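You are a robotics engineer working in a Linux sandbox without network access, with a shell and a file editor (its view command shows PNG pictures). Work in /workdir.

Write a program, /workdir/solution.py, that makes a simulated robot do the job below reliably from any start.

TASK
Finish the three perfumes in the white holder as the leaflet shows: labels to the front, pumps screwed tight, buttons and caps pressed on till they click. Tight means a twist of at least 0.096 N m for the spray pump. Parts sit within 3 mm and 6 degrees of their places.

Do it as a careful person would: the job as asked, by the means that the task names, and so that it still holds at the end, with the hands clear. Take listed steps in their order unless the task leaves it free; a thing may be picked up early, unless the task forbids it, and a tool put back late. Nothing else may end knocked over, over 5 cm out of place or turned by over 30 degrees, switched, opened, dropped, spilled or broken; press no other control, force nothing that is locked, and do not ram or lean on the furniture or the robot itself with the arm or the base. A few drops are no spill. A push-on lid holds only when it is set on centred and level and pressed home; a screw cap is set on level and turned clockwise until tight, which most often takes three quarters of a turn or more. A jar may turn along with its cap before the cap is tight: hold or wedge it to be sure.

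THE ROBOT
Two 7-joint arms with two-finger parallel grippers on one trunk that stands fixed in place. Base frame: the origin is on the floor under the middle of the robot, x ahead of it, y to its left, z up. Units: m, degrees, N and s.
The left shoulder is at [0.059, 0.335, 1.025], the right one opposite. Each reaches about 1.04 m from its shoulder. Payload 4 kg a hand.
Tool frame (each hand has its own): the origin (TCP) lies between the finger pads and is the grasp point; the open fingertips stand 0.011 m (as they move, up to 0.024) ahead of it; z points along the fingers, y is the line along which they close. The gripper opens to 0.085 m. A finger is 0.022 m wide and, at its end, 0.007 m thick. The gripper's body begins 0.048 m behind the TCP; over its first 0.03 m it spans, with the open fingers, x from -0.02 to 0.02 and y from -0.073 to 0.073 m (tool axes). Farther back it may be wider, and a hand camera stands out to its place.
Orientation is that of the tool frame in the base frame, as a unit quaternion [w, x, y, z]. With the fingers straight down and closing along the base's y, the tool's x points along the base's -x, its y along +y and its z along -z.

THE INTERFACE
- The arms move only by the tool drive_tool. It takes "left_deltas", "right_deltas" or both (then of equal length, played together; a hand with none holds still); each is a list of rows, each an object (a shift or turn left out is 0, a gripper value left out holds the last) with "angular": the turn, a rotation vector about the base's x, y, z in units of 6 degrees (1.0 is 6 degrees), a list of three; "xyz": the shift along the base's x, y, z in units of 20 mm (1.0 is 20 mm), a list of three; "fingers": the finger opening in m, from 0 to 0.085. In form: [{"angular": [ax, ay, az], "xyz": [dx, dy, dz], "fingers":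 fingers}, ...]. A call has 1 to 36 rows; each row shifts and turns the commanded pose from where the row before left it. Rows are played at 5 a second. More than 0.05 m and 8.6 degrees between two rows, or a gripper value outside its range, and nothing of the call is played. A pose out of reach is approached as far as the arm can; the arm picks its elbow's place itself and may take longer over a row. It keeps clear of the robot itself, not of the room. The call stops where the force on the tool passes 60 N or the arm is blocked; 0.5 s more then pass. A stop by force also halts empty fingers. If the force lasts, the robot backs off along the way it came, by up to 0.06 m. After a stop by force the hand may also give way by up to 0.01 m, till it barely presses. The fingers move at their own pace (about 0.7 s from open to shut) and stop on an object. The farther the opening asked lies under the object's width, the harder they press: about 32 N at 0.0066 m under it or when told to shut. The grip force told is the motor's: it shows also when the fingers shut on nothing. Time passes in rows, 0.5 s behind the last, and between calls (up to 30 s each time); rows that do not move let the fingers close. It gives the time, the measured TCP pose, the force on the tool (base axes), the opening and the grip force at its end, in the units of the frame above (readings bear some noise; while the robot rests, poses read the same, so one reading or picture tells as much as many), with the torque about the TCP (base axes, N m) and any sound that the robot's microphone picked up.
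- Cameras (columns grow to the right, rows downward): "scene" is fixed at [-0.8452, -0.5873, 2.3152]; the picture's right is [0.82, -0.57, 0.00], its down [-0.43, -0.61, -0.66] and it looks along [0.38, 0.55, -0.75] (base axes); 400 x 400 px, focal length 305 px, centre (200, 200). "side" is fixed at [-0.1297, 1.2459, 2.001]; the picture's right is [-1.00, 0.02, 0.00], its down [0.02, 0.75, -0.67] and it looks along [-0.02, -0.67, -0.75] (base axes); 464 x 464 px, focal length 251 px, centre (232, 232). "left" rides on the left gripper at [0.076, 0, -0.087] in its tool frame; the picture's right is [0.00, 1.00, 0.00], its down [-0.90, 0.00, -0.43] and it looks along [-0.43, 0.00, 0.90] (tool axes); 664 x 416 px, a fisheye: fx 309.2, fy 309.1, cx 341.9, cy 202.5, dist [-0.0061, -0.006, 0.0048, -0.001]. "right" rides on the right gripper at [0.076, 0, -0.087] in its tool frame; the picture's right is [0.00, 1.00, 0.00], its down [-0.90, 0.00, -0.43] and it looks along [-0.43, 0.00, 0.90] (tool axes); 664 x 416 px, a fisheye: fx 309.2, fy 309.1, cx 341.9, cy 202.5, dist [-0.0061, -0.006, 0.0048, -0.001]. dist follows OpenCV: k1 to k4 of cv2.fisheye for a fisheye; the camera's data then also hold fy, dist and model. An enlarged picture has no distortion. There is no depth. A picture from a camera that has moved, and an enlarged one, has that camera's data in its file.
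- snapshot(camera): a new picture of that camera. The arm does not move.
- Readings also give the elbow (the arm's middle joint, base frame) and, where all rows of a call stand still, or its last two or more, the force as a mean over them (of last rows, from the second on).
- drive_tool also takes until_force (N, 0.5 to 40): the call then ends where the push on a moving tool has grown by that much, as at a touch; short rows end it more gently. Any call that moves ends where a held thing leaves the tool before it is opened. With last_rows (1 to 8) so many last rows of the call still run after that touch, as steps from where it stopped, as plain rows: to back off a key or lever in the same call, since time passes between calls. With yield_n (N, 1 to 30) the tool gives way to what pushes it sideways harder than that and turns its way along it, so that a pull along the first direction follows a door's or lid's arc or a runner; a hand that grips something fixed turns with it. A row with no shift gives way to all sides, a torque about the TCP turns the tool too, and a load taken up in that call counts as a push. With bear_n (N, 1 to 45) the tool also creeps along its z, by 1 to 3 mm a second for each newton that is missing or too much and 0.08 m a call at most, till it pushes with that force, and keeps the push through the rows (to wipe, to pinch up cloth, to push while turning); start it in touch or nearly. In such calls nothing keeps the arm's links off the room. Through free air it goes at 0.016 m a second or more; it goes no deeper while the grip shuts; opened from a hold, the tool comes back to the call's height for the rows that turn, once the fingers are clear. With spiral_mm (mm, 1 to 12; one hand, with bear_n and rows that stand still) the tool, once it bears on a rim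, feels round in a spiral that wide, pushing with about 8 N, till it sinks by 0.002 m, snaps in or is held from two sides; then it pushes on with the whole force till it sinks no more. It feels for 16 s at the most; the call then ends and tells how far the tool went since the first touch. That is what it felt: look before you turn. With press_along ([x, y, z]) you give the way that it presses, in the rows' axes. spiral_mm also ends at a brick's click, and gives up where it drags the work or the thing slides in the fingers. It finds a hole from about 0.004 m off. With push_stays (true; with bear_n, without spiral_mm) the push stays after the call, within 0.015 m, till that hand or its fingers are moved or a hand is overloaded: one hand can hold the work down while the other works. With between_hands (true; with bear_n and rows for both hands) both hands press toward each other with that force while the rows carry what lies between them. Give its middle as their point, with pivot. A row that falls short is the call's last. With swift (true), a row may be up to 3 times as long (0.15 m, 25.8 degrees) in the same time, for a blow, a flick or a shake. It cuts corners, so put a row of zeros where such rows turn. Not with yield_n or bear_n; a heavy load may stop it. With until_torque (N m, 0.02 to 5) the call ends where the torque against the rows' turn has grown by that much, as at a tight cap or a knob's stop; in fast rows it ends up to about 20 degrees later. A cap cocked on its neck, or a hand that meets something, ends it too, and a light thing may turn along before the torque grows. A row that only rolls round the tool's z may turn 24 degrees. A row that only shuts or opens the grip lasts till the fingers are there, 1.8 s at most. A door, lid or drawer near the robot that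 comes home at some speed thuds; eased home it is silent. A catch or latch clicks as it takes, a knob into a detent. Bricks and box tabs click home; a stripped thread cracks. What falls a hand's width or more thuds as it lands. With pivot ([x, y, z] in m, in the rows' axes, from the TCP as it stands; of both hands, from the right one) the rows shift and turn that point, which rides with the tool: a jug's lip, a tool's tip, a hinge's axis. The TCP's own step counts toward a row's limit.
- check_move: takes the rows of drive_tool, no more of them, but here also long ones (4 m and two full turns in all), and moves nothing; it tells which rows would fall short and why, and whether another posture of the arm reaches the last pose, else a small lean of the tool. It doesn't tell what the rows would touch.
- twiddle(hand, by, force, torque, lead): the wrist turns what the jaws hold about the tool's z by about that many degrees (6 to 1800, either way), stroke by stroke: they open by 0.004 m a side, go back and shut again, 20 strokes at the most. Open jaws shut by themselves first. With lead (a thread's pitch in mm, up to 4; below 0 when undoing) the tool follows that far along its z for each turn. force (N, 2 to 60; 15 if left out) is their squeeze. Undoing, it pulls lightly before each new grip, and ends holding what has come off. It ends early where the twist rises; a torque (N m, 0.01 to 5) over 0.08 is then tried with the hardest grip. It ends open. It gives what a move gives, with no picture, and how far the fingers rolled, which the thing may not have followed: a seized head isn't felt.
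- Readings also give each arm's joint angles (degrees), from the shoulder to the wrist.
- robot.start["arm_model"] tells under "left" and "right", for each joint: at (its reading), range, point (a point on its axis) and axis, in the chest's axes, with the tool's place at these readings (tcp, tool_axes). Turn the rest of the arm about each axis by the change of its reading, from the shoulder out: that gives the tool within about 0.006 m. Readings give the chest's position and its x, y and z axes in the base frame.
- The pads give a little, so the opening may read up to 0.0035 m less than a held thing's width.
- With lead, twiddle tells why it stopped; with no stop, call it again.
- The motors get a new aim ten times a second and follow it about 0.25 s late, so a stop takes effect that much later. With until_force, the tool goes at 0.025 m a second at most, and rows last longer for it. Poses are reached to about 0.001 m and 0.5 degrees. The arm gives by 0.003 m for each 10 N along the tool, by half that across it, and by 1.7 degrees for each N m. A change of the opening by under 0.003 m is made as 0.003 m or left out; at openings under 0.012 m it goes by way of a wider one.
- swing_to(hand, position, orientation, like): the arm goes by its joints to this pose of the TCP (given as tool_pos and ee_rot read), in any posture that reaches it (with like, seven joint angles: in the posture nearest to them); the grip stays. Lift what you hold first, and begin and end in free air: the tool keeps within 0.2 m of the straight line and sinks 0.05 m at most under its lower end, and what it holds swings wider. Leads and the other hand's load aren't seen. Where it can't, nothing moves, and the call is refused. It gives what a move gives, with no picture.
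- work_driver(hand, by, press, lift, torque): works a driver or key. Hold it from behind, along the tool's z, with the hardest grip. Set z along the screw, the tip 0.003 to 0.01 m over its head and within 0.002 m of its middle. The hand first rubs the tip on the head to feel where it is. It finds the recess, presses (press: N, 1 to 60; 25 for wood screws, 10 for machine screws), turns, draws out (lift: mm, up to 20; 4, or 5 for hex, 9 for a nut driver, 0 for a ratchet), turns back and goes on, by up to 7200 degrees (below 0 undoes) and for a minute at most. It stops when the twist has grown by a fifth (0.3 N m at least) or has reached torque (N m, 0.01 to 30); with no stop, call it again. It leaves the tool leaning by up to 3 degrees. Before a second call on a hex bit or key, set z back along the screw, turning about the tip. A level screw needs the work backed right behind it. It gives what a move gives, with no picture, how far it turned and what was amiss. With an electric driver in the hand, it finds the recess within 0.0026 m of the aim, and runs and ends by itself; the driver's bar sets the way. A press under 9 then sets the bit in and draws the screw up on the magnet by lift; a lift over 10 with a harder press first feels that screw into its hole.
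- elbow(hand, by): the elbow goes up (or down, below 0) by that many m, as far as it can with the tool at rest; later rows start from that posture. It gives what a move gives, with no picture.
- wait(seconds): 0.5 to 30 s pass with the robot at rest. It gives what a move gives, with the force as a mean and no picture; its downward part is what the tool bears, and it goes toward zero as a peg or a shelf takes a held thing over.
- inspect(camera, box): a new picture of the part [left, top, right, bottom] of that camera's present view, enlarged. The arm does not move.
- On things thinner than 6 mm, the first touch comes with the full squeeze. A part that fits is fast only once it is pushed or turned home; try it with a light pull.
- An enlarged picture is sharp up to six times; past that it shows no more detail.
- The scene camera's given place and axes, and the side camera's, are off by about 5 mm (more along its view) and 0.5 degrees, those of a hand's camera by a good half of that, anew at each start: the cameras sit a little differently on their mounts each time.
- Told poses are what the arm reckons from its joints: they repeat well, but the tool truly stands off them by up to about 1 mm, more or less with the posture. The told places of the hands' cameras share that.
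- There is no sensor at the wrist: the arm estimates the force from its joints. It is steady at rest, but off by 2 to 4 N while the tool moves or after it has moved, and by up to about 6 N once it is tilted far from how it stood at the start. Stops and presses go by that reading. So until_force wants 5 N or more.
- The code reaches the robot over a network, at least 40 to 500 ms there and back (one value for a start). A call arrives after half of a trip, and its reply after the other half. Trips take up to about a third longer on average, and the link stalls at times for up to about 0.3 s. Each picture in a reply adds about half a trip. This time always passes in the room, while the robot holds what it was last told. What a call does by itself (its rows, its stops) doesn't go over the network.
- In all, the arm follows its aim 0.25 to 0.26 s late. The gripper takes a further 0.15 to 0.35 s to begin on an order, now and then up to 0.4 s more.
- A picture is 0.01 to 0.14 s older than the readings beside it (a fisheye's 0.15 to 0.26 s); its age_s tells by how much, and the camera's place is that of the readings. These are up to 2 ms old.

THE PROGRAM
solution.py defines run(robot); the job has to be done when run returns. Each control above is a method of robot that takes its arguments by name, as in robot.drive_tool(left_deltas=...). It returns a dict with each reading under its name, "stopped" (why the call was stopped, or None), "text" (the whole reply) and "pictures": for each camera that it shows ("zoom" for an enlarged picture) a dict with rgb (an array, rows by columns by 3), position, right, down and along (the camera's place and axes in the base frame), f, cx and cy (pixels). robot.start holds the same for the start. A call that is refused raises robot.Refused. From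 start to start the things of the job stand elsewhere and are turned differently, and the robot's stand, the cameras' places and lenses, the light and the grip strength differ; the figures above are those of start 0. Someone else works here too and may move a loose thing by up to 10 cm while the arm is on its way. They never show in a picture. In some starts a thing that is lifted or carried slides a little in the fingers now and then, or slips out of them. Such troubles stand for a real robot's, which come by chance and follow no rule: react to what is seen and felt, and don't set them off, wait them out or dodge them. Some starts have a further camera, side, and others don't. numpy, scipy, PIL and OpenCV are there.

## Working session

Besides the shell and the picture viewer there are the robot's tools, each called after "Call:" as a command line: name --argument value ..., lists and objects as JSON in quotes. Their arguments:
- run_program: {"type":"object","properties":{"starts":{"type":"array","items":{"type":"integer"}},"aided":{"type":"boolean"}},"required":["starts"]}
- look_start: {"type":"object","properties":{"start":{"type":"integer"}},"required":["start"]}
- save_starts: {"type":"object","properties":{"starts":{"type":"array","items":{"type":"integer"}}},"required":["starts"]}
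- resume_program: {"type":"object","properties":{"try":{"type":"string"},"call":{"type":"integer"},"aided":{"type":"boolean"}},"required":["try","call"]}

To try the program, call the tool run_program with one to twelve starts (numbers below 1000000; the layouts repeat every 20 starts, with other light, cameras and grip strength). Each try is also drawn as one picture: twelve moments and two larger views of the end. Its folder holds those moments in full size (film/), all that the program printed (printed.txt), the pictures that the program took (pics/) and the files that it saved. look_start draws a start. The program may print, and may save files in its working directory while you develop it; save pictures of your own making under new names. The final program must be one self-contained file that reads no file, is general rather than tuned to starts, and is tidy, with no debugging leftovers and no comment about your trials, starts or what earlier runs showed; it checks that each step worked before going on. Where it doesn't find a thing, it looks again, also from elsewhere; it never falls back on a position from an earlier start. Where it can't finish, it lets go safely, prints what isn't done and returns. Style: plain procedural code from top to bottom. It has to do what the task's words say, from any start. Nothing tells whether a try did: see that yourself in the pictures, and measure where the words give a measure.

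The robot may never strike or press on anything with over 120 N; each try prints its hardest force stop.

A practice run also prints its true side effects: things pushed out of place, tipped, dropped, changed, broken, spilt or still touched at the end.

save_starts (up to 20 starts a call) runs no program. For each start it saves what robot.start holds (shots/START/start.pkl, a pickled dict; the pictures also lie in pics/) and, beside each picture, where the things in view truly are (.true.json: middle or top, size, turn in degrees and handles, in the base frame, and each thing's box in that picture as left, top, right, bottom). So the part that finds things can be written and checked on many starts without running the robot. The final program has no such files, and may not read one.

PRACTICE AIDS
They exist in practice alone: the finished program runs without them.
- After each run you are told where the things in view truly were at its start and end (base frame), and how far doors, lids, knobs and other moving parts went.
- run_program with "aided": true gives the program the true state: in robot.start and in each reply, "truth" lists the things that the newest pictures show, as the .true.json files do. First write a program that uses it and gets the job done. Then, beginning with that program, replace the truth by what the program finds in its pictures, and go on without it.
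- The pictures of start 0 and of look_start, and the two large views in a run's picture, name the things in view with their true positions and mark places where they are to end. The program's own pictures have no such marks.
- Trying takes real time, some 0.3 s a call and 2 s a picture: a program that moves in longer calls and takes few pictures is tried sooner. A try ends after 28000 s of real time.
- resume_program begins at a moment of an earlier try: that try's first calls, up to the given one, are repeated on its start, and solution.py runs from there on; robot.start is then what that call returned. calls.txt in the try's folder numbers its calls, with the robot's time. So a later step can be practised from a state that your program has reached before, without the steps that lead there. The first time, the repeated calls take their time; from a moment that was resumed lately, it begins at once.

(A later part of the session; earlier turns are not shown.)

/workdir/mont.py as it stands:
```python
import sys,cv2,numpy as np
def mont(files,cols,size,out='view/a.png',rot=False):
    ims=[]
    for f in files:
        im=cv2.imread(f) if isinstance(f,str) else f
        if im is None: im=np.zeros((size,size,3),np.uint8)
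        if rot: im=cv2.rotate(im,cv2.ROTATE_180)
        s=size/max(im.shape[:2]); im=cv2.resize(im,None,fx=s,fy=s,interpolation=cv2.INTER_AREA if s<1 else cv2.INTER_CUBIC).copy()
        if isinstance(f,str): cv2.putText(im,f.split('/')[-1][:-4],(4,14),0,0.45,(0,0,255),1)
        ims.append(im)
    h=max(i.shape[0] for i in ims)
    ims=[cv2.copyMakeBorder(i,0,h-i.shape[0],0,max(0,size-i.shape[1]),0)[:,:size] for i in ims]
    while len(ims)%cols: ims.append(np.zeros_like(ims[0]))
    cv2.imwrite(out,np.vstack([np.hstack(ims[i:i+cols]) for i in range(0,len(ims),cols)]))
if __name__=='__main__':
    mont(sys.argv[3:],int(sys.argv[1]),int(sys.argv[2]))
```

Call:
run_program --starts '[80,81,82,83,84,85,86,87,88,89,90,94]'

```text
start 80: the program ran to its end; ended at 907 s after 544 calls; force stops 0; side effects: none; picture: runs/035_start80/film.png
truly, at the start (base frame, m): square bottle middle [0.781, 0.209, 0.78], turned -178.0 degrees; square bottle middle [0.613, 0.537, 0.78], turned -172.0 degrees; square bottle middle [0.611, 0.6, 0.78], turned 16.0 degrees; spray pump middle [0.539, -0.155, 0.787], turned -94.0 degrees; spray button middle [0.545, 0.279, 0.748], turned -57.0 degrees; tall overcap middle [0.668, -0.116, 0.756], turned 134.0 degrees; spray pump middle [0.579, 0.067, 0.757], turned -81.0 degrees; spray button middle [0.569, 0.166, 0.748], turned -61.0 degrees; tall overcap middle [0.683, 0.026, 0.756], turned 174.0 degrees; spray pump middle [0.543, -0.097, 0.787], turned -94.0 degrees; spray button middle [0.616, 0.24, 0.746], turned 130.0 degrees; tall overcap middle [0.745, -0.093, 0.756], turned -113.0 degrees; pump rest middle [0.543, -0.097, 0.77], turned -94.0 degrees
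truly, at the end (base frame, m): square bottle middle [0.685, 0.31, 0.788], turned -89.0 degrees; square bottle middle [0.685, 0.229, 0.788], turned -89.0 degrees; square bottle middle [0.685, 0.15, 0.788], turned -88.0 degrees; spray pump middle [0.685, 0.31, 0.802], turned -44.0 degrees; spray button middle [0.685, 0.31, 0.845], turned -57.0 degrees; tall overcap middle [0.685, 0.31, 0.84], turned -165.0 degrees; spray pump middle [0.685, 0.229, 0.802], turned -164.0 degrees; spray button middle [0.685, 0.229, 0.845], turned -47.0 degrees; tall overcap middle [0.685, 0.229, 0.84], turned 179.0 degrees; spray pump middle [0.685, 0.15, 0.802], turned -58.0 degrees; spray button middle [0.685, 0.15, 0.845], turned 167.0 degrees; tall overcap middle [0.685, 0.15, 0.84], turned -158.0 degrees; pressure gauge middle [0.605, 0.715, 0.766], turned -90.0 degrees; gauge rest middle [0.605, 0.715, 0.748], turned -90.0 degrees

start 81: the program ran to its end; ended at 1417 s after 735 calls; force stops 0; side effects: none; picture: runs/035_start81/film.png
truly, at the start (base frame, m): square bottle middle [0.594, 0.376, 0.78], turned 89.0 degrees; square bottle middle [0.656, 0.229, 0.78], turned -69.0 degrees; square bottle middle [0.665, 0.315, 0.78], turned 93.0 degrees; spray pump middle [0.586, -0.343, 0.787], turned -104.0 degrees; spray button middle [0.636, -0.116, 0.746], turned -5.0 degrees; tall overcap middle [0.754, -0.147, 0.756], turned -142.0 degrees; spray pump middle [0.636, -0.166, 0.758], turned -43.0 degrees; spray button middle [0.57, -0.09, 0.746], turned 136.0 degrees; tall overcap middle [0.515, -0.326, 0.756], turned 110.0 degrees; spray pump middle [0.599, -0.287, 0.787], turned -104.0 degrees; spray button middle [0.577, 0.127, 0.748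], turned -68.0 degrees; tall overcap middle [0.768, 0.1, 0.756], turned -11.0 degrees; pump rest middle [0.599, -0.287, 0.77], turned -104.0 degrees
truly, at the end (base frame, m): square bottle middle [0.685, 0.11, 0.788], turned -89.0 degrees; square bottle middle [0.685, 0.03, 0.788], turned -88.0 degrees; square bottle middle [0.685, -0.05, 0.788], turned -89.0 degrees; spray pump middle [0.685, 0.11, 0.802], turned -73.0 degrees; spray button middle [0.685, 0.11, 0.845], turned 150.0 degrees; tall overcap middle [0.685, 0.11, 0.84], turned -180.0 degrees; spray pump middle [0.685, 0.03, 0.802], turned -166.0 degrees; spray button middle [0.685, 0.03, 0.845], turned -168.0 degrees; tall overcap middle [0.685, 0.03, 0.84], turned -153.0 degrees; spray pump middle [0.685, -0.05, 0.802], turned -74.0 degrees; spray button middle [0.685, -0.05, 0.845], turned -84.0 degrees; tall overcap middle [0.685, -0.05, 0.84], turned 147.0 degrees; pressure gauge middle [0.605, 0.515, 0.766], turned -90.0 degrees; gauge rest middle [0.605, 0.515, 0.748], turned -90.0 degrees; inlet frame middle [0.565, 0.65, 0.746], turned -90.0 degrees; inlet frame middle [0.655, 0.65, 0.746], turned -90.0 degrees

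start 82: the program ran to its end; ended at 1128 s after 645 calls; force stops 0; side effects: none; picture: runs/035_start82/film.png
truly, at the start (base frame, m): square bottle middle [0.749, -0.01, 0.78], turned -27.0 degrees; square bottle middle [0.767, 0.228, 0.78], turned -146.0 degrees; square bottle middle [0.625, 0.101, 0.78], turned 157.0 degrees; spray pump middle [0.556, -0.469, 0.787], turned -85.0 degrees; spray button middle [0.619, -0.065, 0.748], turned -61.0 degrees; tall overcap middle [0.723, -0.275, 0.756], turned -152.0 degrees; spray pump middle [0.547, -0.212, 0.757], turned -130.0 degrees; spray button middle [0.531, -0.128, 0.746], turned -128.0 degrees; tall overcap middle [0.722, -0.404, 0.756], turned -61.0 degrees; spray pump middle [0.582, -0.279, 0.758], turned -59.0 degrees; spray button middle [0.566, -0.015, 0.748], turned -66.0 degrees; tall overcap middle [0.809, -0.12, 0.756], turned 58.0 degrees; pump rest middle [0.55, -0.411, 0.77], turned -85.0 degrees; pressure gauge middle [0.605, 0.415, 0.766], turned -90.0 degrees; gauge rest middle [0.605, 0.415, 0.748], turned -90.0 degrees
truly, at the end (base frame, m): square bottle middle [0.685, 0.009, 0.788], turned -90.0 degrees; square bottle middle [0.685, -0.071, 0.788], turned -89.0 degrees; square bottle middle [0.685, -0.151, 0.788], turned -90.0 degrees; spray pump middle [0.685, 0.009, 0.802], turned -45.0 degrees; spray button middle [0.685, 0.009, 0.845], turned -76.0 degrees; tall overcap middle [0.685, 0.009, 0.84], turned 180.0 degrees; spray pump middle [0.685, -0.071, 0.802], turned -165.0 degrees; spray button middle [0.685, -0.071, 0.845], turned 165.0 degrees; tall overcap middle [0.685, -0.071, 0.84], turned 179.0 degrees; spray pump middle [0.685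, -0.151, 0.802], turned -153.0 degrees; spray button middle [0.685, -0.151, 0.845], turned -81.0 degrees; tall overcap middle [0.685, -0.151, 0.84], turned -164.0 degrees; pump rest middle [0.55, -0.411, 0.77], turned -85.0 degrees; inlet frame middle [0.565, 0.55, 0.746], turned -90.0 degrees; pressure gauge middle [0.605, 0.415, 0.766], turned -90.0 degrees; gauge rest middle [0.605, 0.415, 0.748], turned -90.0 degrees

start 83: the program ran to its end; ended at 1073 s after 603 calls; force stops 0; side effects: none; picture: runs/035_start83/film.png
truly, at the start (base frame, m): square bottle middle [0.696, 0.337, 0.78], turned 88.0 degrees; square bottle middle [0.546, 0.304, 0.78], turned -63.0 degrees; square bottle middle [0.617, 0.282, 0.78], turned 119.0 degrees; spray pump middle [0.597, -0.247, 0.787], turned -112.0 degrees; spray button middle [0.592, 0.129, 0.748], turned -84.0 degrees; tall overcap middle [0.731, -0.198, 0.756], turned 82.0 degrees; spray pump middle [0.58, -0.068, 0.757], turned -69.0 degrees; spray button middle [0.664, -0.061, 0.746], turned -61.0 degrees; tall overcap middle [0.519, -0.276, 0.756], turned 146.0 degrees; spray pump middle [0.618, -0.193, 0.787], turned -112.0 degrees; spray button middle [0.558, 0.192, 0.746], turned 80.0 degrees; tall overcap middle [0.603, 0.012, 0.756], turned -169.0 degrees; pump rest middle [0.618, -0.193, 0.77], turned -112.0 degrees
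truly, at the end (base frame, m): square bottle middle [0.685, 0.209, 0.788], turned -89.0 degrees; square bottle middle [0.685, 0.129, 0.788], turned -88.0 degrees; square bottle middle [0.685, 0.05, 0.788], turned -89.0 degrees; spray pump middle [0.685, 0.209, 0.802], turned -73.0 degrees; spray button middle [0.685, 0.209, 0.845], turned -69.0 degrees; tall overcap middle [0.685, 0.209, 0.84], turned -179.0 degrees; spray pump middle [0.685, 0.129, 0.802], turned -165.0 degrees; spray button middle [0.685, 0.129, 0.845], turned 151.0 degrees; tall overcap middle [0.685, 0.129, 0.84], turned -177.0 degrees; spray pump middle [0.685, 0.05, 0.802], turned -104.0 degrees; spray button middle [0.685, 0.05, 0.845], turned 166.0 degrees; tall overcap middle [0.685, 0.05, 0.84], turned 158.0 degrees; pressure gauge middle [0.605, 0.615, 0.766], turned -90.0 degrees; gauge rest middle [0.605, 0.615, 0.748], turned -90.0 degrees; inlet frame middle [0.565, 0.75, 0.746], turned -90.0 degrees; inlet frame middle [0.655, 0.75, 0.746], turned -90.0 degrees

start 84: the program ran to its end; ended at 1153 s after 648 calls; force stops 0; side effects: none; picture: runs/035_start84/film.png
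truly, at the start (base frame, m): square bottle middle [0.519, 0.21, 0.78], turned 19.0 degrees; square bottle middle [0.686, 0.263, 0.78], turned -63.0 degrees; square bottle middle [0.816, 0.166, 0.78], turned 60.0 degrees; spray pump middle [0.725, -0.356, 0.758], turned 49.0 degrees; spray button middle [0.569, -0.046, 0.746], turned -95.0 degrees; tall overcap middle [0.67, -0.385, 0.756], turned -35.0 degrees; spray pump middle [0.649, -0.219, 0.787], turned -64.0 degrees; spray button middle [0.532, -0.107, 0.746], turned 81.0 degrees; tall overcap middle [0.534, -0.236, 0.756], turned 43.0 degrees; spray pump middle [0.674, -0.271, 0.787], turned -64.0 degrees; spray button middle [0.563, 0.034, 0.746], turned -87.0 degrees; tall overcap middle [0.748, -0.135, 0.756], turned -54.0 degrees; pump rest middle [0.674, -0.271, 0.77], turned -64.0 degrees
truly, at the end (base frame, m): square bottle middle [0.685, 0.06, 0.788], turned -89.0 degrees; square bottle middle [0.685, -0.02, 0.788], turned -89.0 degrees; square bottle middle [0.685, -0.1, 0.788], turned -89.0 degrees; spray pump middle [0.685, 0.06, 0.802], turned 169.0 degrees; spray button middle [0.685, 0.06, 0.845], turned 149.0 degrees; tall overcap middle [0.685, 0.06, 0.84], turned 173.0 degrees; spray pump middle [0.685, -0.02, 0.802], turned -44.0 degrees; spray button middle [0.685, -0.02, 0.845], turned -165.0 degrees; tall overcap middle [0.685, -0.02, 0.84], turned -165.0 degrees; spray pump middle [0.685, -0.1, 0.802], turned -59.0 degrees; spray button middle [0.685, -0.1, 0.845], turned 160.0 degrees; tall overcap middle [0.685, -0.1, 0.84], turned 153.0 degrees; pressure gauge middle [0.605, 0.465, 0.766], turned -90.0 degrees; inlet frame middle [0.565, 0.6, 0.746], turned -90.0 degrees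; gauge rest middle [0.605, 0.465, 0.748], turned -90.0 degrees; inlet frame middle [0.655, 0.6, 0.746], turned -90.0 degrees

start 85: the program ran to its end; ended at 1349 s after 736 calls; force stops 0; side effects: none; picture: runs/035_start85/film.png
truly, at the start (base frame, m): square bottle middle [0.854, 0.311, 0.78], turned 103.0 degrees; square bottle middle [0.66, 0.29, 0.78], turned -148.0 degrees; square bottle middle [0.524, 0.246, 0.78], turned 124.0 degrees; spray pump middle [0.609, -0.321, 0.757], turned -135.0 degrees; spray button middle [0.61, 0.196, 0.748], turned -68.0 degrees; tall overcap middle [0.711, -0.19, 0.756], turned -121.0 degrees; spray pump middle [0.56, -0.097, 0.758], turned -153.0 degrees; spray button middle [0.594, 0.061, 0.748], turned -58.0 degrees; tall overcap middle [0.635, -0.167, 0.756], turned -109.0 degrees; spray pump middle [0.568, -0.194, 0.787], turned -87.0 degrees; spray button middle [0.536, 0.057, 0.746], turned 71.0 degrees; tall overcap middle [0.546, -0.036, 0.756], turned -163.0 degrees; pump rest middle [0.568, -0.194, 0.77], turned -87.0 degrees; leaflet middle [0.856, -0.02, 0.873], turned -90.0 degrees
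truly, at the end (base frame, m): square bottle middle [0.685, 0.16, 0.788], turned -89.0 degrees; square bottle middle [0.685, 0.08, 0.788], turned -89.0 degrees; square bottle middle [0.685, -0.001, 0.788], turned -89.0 degrees; spray pump middle [0.685, 0.16, 0.803], turned 170.0 degrees; spray button middle [0.685, 0.16, 0.846], turned -87.0 degrees; tall overcap middle [0.685, 0.16, 0.84], turned -82.0 degrees; spray pump middle [0.685, 0.08, 0.802], turned 167.0 degrees; spray button middle [0.685, 0.08, 0.845], turned -58.0 degrees; tall overcap middle [0.685, 0.08, 0.84], turned -167.0 degrees; spray pump middle [0.685, -0.001, 0.802], turned -74.0 degrees; spray button middle [0.685, -0.001, 0.845], turned -166.0 degrees; tall overcap middle [0.685, -0.001, 0.84], turned 165.0 degrees; pressure gauge middle [0.605, 0.565, 0.766], turned -90.0 degrees; gauge rest middle [0.605, 0.565, 0.748], turned -90.0 degrees; inlet frame middle [0.565, 0.7, 0.746], turned -90.0 degrees; inlet frame middle [0.655, 0.7, 0.746], turned -90.0 degrees

start 86: the program ran to its end; ended at 972 s after 545 calls; force stops 0; side effects: none; picture: runs/035_start86/film.png
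truly, at the start (base frame, m): square bottle middle [0.748, 0.225, 0.78], turned 44.0 degrees; square bottle middle [0.597, 0.259, 0.78], turned -19.0 degrees; square bottle middle [0.577, 0.059, 0.78], turned -162.0 degrees; spray pump middle [0.554, -0.403, 0.787], turned -95.0 degrees; spray button middle [0.516, -0.034, 0.748], turned -104.0 degrees; tall overcap middle [0.649, -0.321, 0.756], turned -5.0 degrees; spray pump middle [0.589, -0.185, 0.757], turned -137.0 degrees; spray button middle [0.541, -0.072, 0.748], turned -92.0 degrees; tall overcap middle [0.726, -0.348, 0.756], turned -18.0 degrees; spray pump middle [0.56, -0.345, 0.787], turned -95.0 degrees; spray button middle [0.674, 0.204, 0.746], turned -78.0 degrees; tall overcap middle [0.691, -0.218, 0.756], turned -139.0 degrees; pump rest middle [0.56, -0.345, 0.77], turned -95.0 degrees; pressure gauge middle [0.605, 0.465, 0.766], turned -90.0 degrees; gauge rest middle [0.605, 0.465, 0.748], turned -90.0 degrees
truly, at the end (base frame, m): square bottle middle [0.684, 0.059, 0.788], turned -90.0 degrees; square bottle middle [0.685, -0.021, 0.788], turned -89.0 degrees; square bottle middle [0.685, -0.1, 0.788], turned -89.0 degrees; spray pump middle [0.684, 0.059, 0.802], turned -59.0 degrees; spray button middle [0.684, 0.059, 0.845], turned -89.0 degrees; tall overcap middle [0.684, 0.059, 0.84], turned 177.0 degrees; spray pump middle [0.685, -0.021, 0.802], turned -166.0 degrees; spray button middle [0.685, -0.021, 0.845], turned -77.0 degrees; tall overcap middle [0.685, -0.021, 0.84], turned -178.0 degrees; spray pump middle [0.685, -0.1, 0.802], turned -74.0 degrees; spray button middle [0.685, -0.1, 0.845], turned 147.0 degrees; tall overcap middle [0.685, -0.1, 0.84], turned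 -166.0 degrees; pressure gauge middle [0.605, 0.465, 0.766], turned -90.0 degrees; inlet frame middle [0.565, 0.6, 0.746], turned -90.0 degrees; gauge rest middle [0.605, 0.465, 0.748], turned -90.0 degrees; pump rest middle [0.56, -0.345, 0.77], turned -95.0 degrees

start 87: the program ran to its end; ended at 1040 s after 550 calls; force stops 0; side effects: none; picture: runs/035_start87/film.png
truly, at the start (base frame, m): square bottle middle [0.779, 0.298, 0.78], turned 178.0 degrees; square bottle middle [0.718, 0.228, 0.78], turned -17.0 degrees; square bottle middle [0.544, 0.147, 0.78], turned -79.0 degrees; spray pump middle [0.658, -0.327, 0.787], turned -87.0 degrees; spray button middle [0.544, 0.091, 0.746], turned 179.0 degrees; tall overcap middle [0.604, -0.104, 0.756], turned 113.0 degrees; spray pump middle [0.554, -0.217, 0.758], turned 170.0 degrees; spray button middle [0.52, 0.05, 0.746], turned 52.0 degrees; tall overcap middle [0.757, -0.339, 0.756], turned 127.0 degrees; spray pump middle [0.655, -0.269, 0.787], turned -87.0 degrees; spray button middle [0.586, 0.025, 0.746], turned -27.0 degrees; tall overcap middle [0.744, -0.189, 0.756], turned 38.0 degrees; pump rest middle [0.655, -0.269, 0.77], turned -87.0 degrees; leaflet middle [0.933, 0.092, 0.873], turned -93.0 degrees
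truly, at the end (base frame, m): square bottle middle [0.685, 0.11, 0.788], turned -90.0 degrees; square bottle middle [0.685, 0.03, 0.788], turned -90.0 degrees; square bottle middle [0.685, -0.05, 0.788], turned -89.0 degrees; spray pump middle [0.685, 0.11, 0.802], turned -60.0 degrees; spray button middle [0.685, 0.11, 0.845], turned -170.0 degrees; tall overcap middle [0.685, 0.11, 0.84], turned 170.0 degrees; spray pump middle [0.685, 0.03, 0.802], turned 168.0 degrees; spray button middle [0.685, 0.03, 0.845], turned -173.0 degrees; tall overcap middle [0.685, 0.03, 0.84], turned 159.0 degrees; spray pump middle [0.685, -0.05, 0.802], turned -51.0 degrees; spray button middle [0.685, -0.05, 0.845], turned 164.0 degrees; tall overcap middle [0.685, -0.05, 0.84], turned -150.0 degrees; pressure gauge middle [0.605, 0.515, 0.766], turned -90.0 degrees; gauge rest middle [0.605, 0.515, 0.748], turned -90.0 degrees; inlet frame middle [0.565, 0.65, 0.746], turned -90.0 degrees; inlet frame middle [0.655, 0.65, 0.746], turned -90.0 degrees

start 88: the program ran to its end; ended at 1225 s after 657 calls; force stops 0; side effects: none; picture: runs/035_start88/film.png
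truly, at the start (base frame, m): square bottle middle [0.634, 0.322, 0.78], turned 36.0 degrees; square bottle middle [0.764, 0.147, 0.78], turned 118.0 degrees; square bottle middle [0.698, 0.439, 0.78], turned -97.0 degrees; spray pump middle [0.547, -0.272, 0.787], turned -96.0 degrees; spray button middle [0.562, 0.101, 0.746], turned 100.0 degrees; tall overcap middle [0.755, -0.205, 0.756], turned -127.0 degrees; spray pump middle [0.616, 0.05, 0.758], turned -63.0 degrees; spray button middle [0.543, 0.038, 0.746], turned -98.0 degrees; tall overcap middle [0.625, -0.031, 0.756], turned -28.0 degrees; spray pump middle [0.553, -0.214, 0.787], turned -96.0 degrees; spray button middle [0.596, 0.196, 0.746], turned 39.0 degrees; tall overcap middle [0.51, 0.09, 0.756], turned -120.0 degrees; pump rest middle [0.553, -0.214, 0.77], turned -96.0 degrees; pressure gauge middle [0.605, 0.615, 0.766], turned -90.0 degrees; gauge rest middle [0.605, 0.615, 0.748], turned -90.0 degrees
truly, at the end (base frame, m): square bottle middle [0.685, 0.21, 0.788], turned -89.0 degrees; square bottle middle [0.685, 0.13, 0.788], turned -89.0 degrees; square bottle middle [0.685, 0.05, 0.788], turned -89.0 degrees; spray pump middle [0.685, 0.21, 0.802], turned -58.0 degrees; spray button middle [0.685, 0.21, 0.845], turned 151.0 degrees; tall overcap middle [0.685, 0.21, 0.84], turned -173.0 degrees; spray pump middle [0.685, 0.13, 0.802], turned 168.0 degrees; spray button middle [0.685, 0.13, 0.845], turned 162.0 degrees; tall overcap middle [0.685, 0.13, 0.84], turned 180.0 degrees; spray pump middle [0.685, 0.05, 0.802], turned -74.0 degrees; spray button middle [0.685, 0.05, 0.845], turned -153.0 degrees; tall overcap middle [0.685, 0.05, 0.84], turned 165.0 degrees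; pressure gauge middle [0.605, 0.615, 0.766], turned -90.0 degrees; gauge rest middle [0.605, 0.615, 0.748], turned -90.0 degrees; inlet frame middle [0.565, 0.75, 0.746], turned -90.0 degrees; pump rest middle [0.553, -0.214, 0.77], turned -96.0 degrees
purple button: it is no longer there

start 89: the program ran to its end; ended at 1169 s after 604 calls; force stops 0; side effects: none; picture: runs/035_start89/film.png
truly, at the start (base frame, m): square bottle middle [0.65, 0.378, 0.78], turned 139.0 degrees; square bottle middle [0.751, 0.238, 0.78], turned 16.0 degrees; square bottle middle [0.711, 0.301, 0.78], turned -35.0 degrees; spray pump middle [0.586, -0.392, 0.757], turned -16.0 degrees; spray button middle [0.522, 0.048, 0.746], turned 93.0 degrees; tall overcap middle [0.72, -0.288, 0.756], turned 8.0 degrees; spray pump middle [0.554, -0.109, 0.758], turned 158.0 degrees; spray button middle [0.612, -0.039, 0.748], turned -93.0 degrees; tall overcap middle [0.509, -0.368, 0.756], turned -173.0 degrees; spray pump middle [0.589, -0.277, 0.787], turned -95.0 degrees; spray button middle [0.632, 0.221, 0.746], turned -155.0 degrees; tall overcap middle [0.652, -0.124, 0.756], turned -59.0 degrees; pump rest middle [0.589, -0.277, 0.77], turned -95.0 degrees; pressure gauge middle [0.605, 0.515, 0.766], turned -90.0 degrees; gauge rest middle [0.605, 0.515, 0.748], turned -90.0 degrees
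truly, at the end (base frame, m): square bottle middle [0.685, 0.109, 0.788], turned -89.0 degrees; square bottle middle [0.685, 0.03, 0.788], turned -89.0 degrees; square bottle middle [0.684, -0.051, 0.788], turned -90.0 degrees; spray pump middle [0.685, 0.109, 0.802], turned 175.0 degrees; spray button middle [0.685, 0.109, 0.845], turned -162.0 degrees; tall overcap middle [0.685, 0.109, 0.84], turned -180.0 degrees; spray pump middle [0.685, 0.03, 0.802], turned -168.0 degrees; spray button middle [0.685, 0.03, 0.845], turned -96.0 degrees; tall overcap middle [0.685, 0.03, 0.84], turned -167.0 degrees; spray pump middle [0.684, -0.051, 0.802], turned -74.0 degrees; spray button middle [0.684, -0.051, 0.845], turned 166.0 degrees; tall overcap middle [0.684, -0.051, 0.84], turned -159.0 degrees; pressure gauge middle [0.605, 0.515, 0.766], turned -90.0 degrees; gauge rest middle [0.605, 0.515, 0.748], turned -90.0 degrees; inlet frame middle [0.565, 0.65, 0.746], turned -90.0 degrees; inlet frame middle [0.655, 0.65, 0.746], turned -90.0 degrees

start 90: the program ran to its end; ended at 1207 s after 574 calls; force stops 0; side effects: none; picture: runs/035_start90/film.png
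truly, at the start (base frame, m): square bottle middle [0.653, 0.209, 0.78], turned 143.0 degrees; square bottle middle [0.555, 0.146, 0.78], turned 30.0 degrees; square bottle middle [0.768, 0.198, 0.78], turned -52.0 degrees; spray pump middle [0.584, -0.42, 0.787], turned -87.0 degrees; spray button middle [0.569, -0.142, 0.748], turned -127.0 degrees; tall overcap middle [0.697, -0.339, 0.756], turned 30.0 degrees; spray pump middle [0.549, -0.27, 0.758], turned 161.0 degrees; spray button middle [0.547, -0.206, 0.746], turned 99.0 degrees; tall overcap middle [0.519, -0.418, 0.756], turned -3.0 degrees; spray pump middle [0.581, -0.362, 0.787], turned -87.0 degrees; spray button middle [0.533, -0.032, 0.748], turned -64.0 degrees; tall overcap middle [0.653, -0.424, 0.756], turned 64.0 degrees; pump rest middle [0.581, -0.362, 0.77], turned -87.0 degrees; pressure gauge middle [0.605, 0.465, 0.766], turned -90.0 degrees
truly, at the end (base frame, m): square bottle middle [0.685, 0.06, 0.788], turned -89.0 degrees; square bottle middle [0.685, -0.02, 0.788], turned -89.0 degrees; square bottle middle [0.685, -0.1, 0.788], turned -88.0 degrees; spray pump middle [0.685, 0.06, 0.802], turned -45.0 degrees; spray button middle [0.685, 0.06, 0.845], turned -112.0 degrees; tall overcap middle [0.685, 0.06, 0.84], turned -179.0 degrees; spray pump middle [0.685, -0.02, 0.802], turned -166.0 degrees; spray button middle [0.685, -0.02, 0.845], turned -163.0 degrees; tall overcap middle [0.685, -0.02, 0.84], turned -164.0 degrees; spray pump middle [0.685, -0.1, 0.802], turned -73.0 degrees; spray button middle [0.685, -0.1, 0.845], turned -48.0 degrees; tall overcap middle [0.685, -0.1, 0.84], turned 165.0 degrees; pressure gauge middle [0.605, 0.465, 0.766], turned -90.0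 degrees; inlet frame middle [0.565, 0.6, 0.746], turned -90.0 degrees; gauge rest middle [0.605, 0.465, 0.748], turned -90.0 degrees; pump rest middle [0.581, -0.362, 0.77], turned -87.0 degrees

start 94: the program ran to its end; ended at 1393 s after 638 calls; force stops 0; side effects: none; picture: runs/035_start94/film.png
truly, at the start (base frame, m): square bottle middle [0.796, 0.099, 0.78], turned 143.0 degrees; square bottle middle [0.773, 0.351, 0.78], turned -29.0 degrees; square bottle middle [0.76, 0.212, 0.78], turned 116.0 degrees; spray pump middle [0.637, -0.346, 0.758], turned 126.0 degrees; spray button middle [0.616, 0.089, 0.748], turned -59.0 degrees; tall overcap middle [0.721, -0.142, 0.756], turned -176.0 degrees; spray pump middle [0.557, -0.091, 0.758], turned 148.0 degrees; spray button middle [0.562, -0.007, 0.746], turned 61.0 degrees; tall overcap middle [0.722, -0.067, 0.756], turned -171.0 degrees; spray pump middle [0.575, -0.23, 0.787], turned -90.0 degrees; spray button middle [0.581, 0.069, 0.746], turned -59.0 degrees; tall overcap middle [0.828, -0.256, 0.756], turned 31.0 degrees; pump rest middle [0.575, -0.23, 0.77], turned -90.0 degrees
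truly, at the end (base frame, m): square bottle middle [0.685, 0.16, 0.788], turned -89.0 degrees; square bottle middle [0.685, 0.08, 0.788], turned -88.0 degrees; square bottle middle [0.685, -0.001, 0.788], turned -89.0 degrees; spray pump middle [0.685, 0.16, 0.802], turned -180.0 degrees; spray button middle [0.685, 0.16, 0.845], turned -28.0 degrees; tall overcap middle [0.685, 0.16, 0.84], turned -177.0 degrees; spray pump middle [0.685, 0.08, 0.802], turned 170.0 degrees; spray button middle [0.685, 0.08, 0.845], turned 169.0 degrees; tall overcap middle [0.685, 0.08, 0.84], turned -163.0 degrees; spray pump middle [0.685, -0.001, 0.802], turned -74.0 degrees; spray button middle [0.685, -0.001, 0.845], turned 166.0 degrees; tall overcap middle [0.685, -0.001, 0.84], turned -151.0 degrees; pressure gauge middle [0.605, 0.565, 0.766], turned -90.0 degrees; gauge rest middle [0.605, 0.565, 0.748], turned -90.0 degrees; inlet frame middle [0.565, 0.7, 0.746], turned -90.0 degrees; inlet frame middle [0.655, 0.7, 0.746], turned -90.0 degrees
```

```bash
cd /workdir; ls runs/035_start80 runs/035_start80/film; ls runs/035_start80/pics | tail -4; grep -m3 twiddle runs/035_start80/calls.txt | cut -c1-300; for r in runs/035_*; do echo -n "$(grep -c twiddle $r/calls.txt) "; done; echo; python - <<'EOF'
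import glob,cv2
from mont import mont
ims=[]
for r in sorted(glob.glob('runs/035_*')):
    f=sorted(glob.glob(r+'/pics/*.png')+glob.glob(r+'/pics/*.jpg'))[-1]; im=cv2.imread(f); cv2.putText(im,r[9:],(5,30),0,1,(0,0,255),2); ims.append(im)
mont(ims,4,380)
EOF
```

```text
runs/035_start80:
calls.txt
film
film.png
pics
printed.txt
solution.py

runs/035_start80/film:
00_0s.png
01_22s.png
02_51s.png
03_90s.png
04_118s.png
05_157s.png
06_196s.png
07_244s.png
08_358s.png
09_614s.png
10_762s.png
11_907s.png
578_zoom.json
578_zoom.png
588_zoom.json
588_zoom.png
209 322.9 s twiddle
265 459.6 s twiddle
318 583.1 s twiddle
3 3 3 3 3 3 3 3 3 3 3 3 
```

View /workdir/view/a.png

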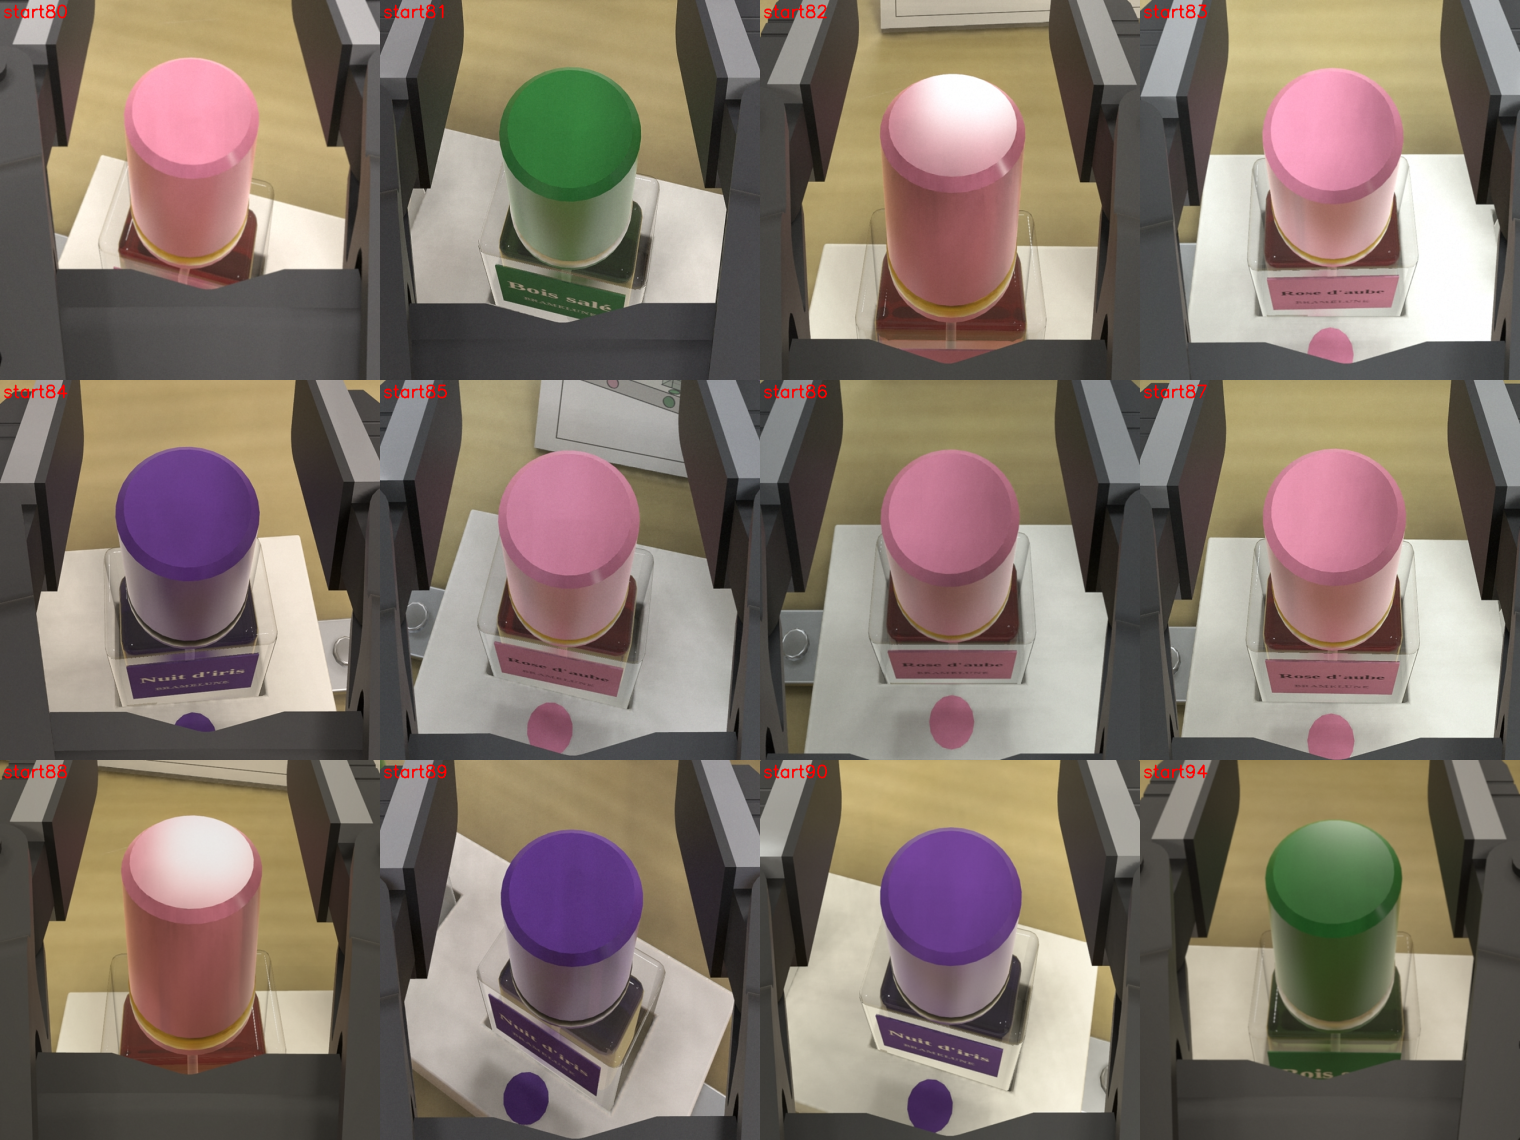

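View /workdir/runs/035_start94/film.png

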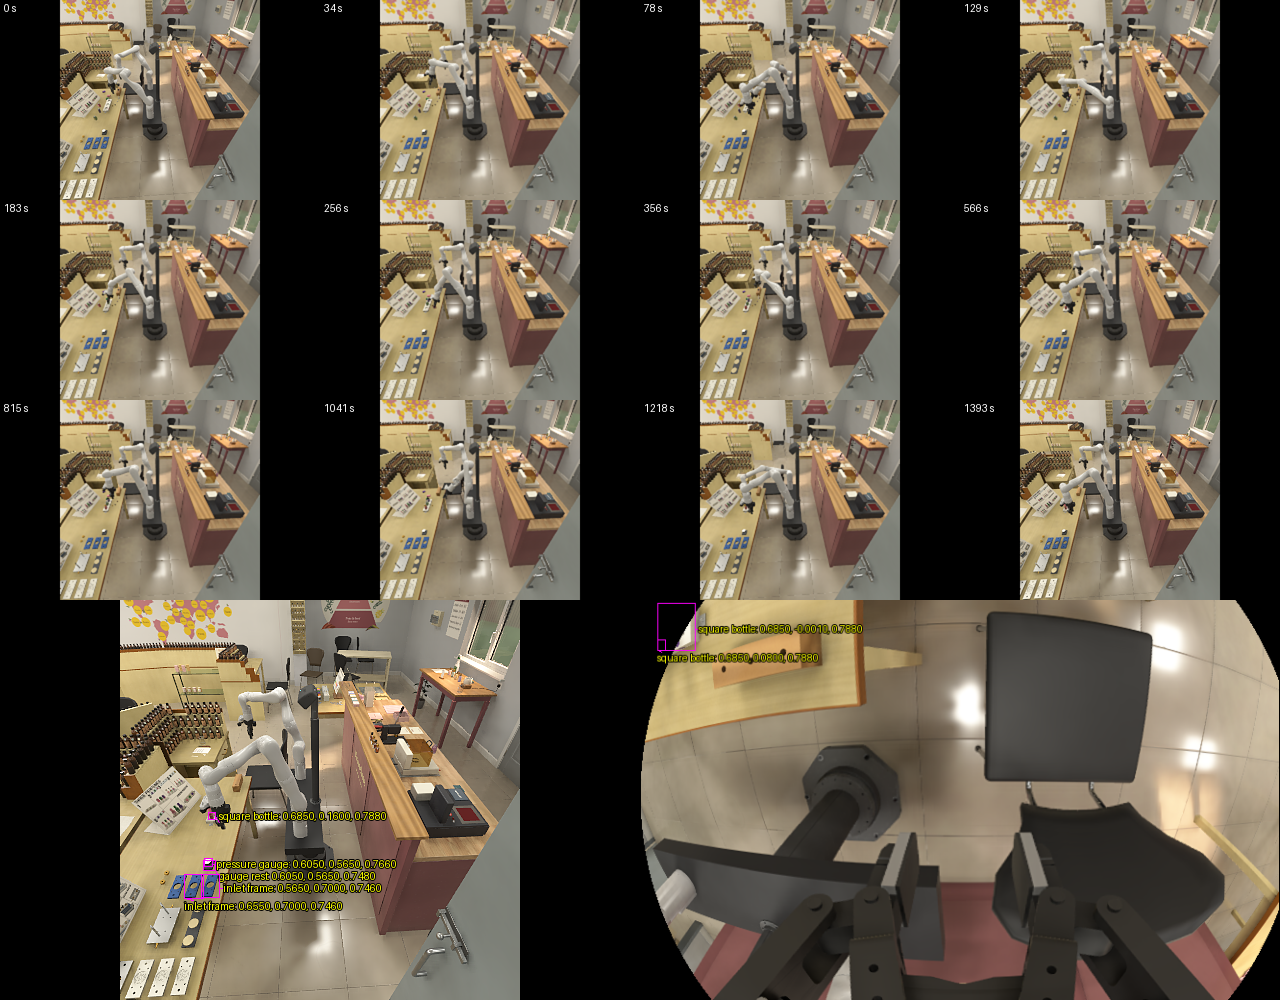

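```bash
cd /workdir && cmp solution.py final_v1.py && echo same && wc -l solution.py && grep -n "open(\|truth\|pickle\|imwrite\|\.save(" solution.py | head; ls runs | tail -3
```

```text
same
1833 solution.py
035_start89
035_start90
035_start94
```

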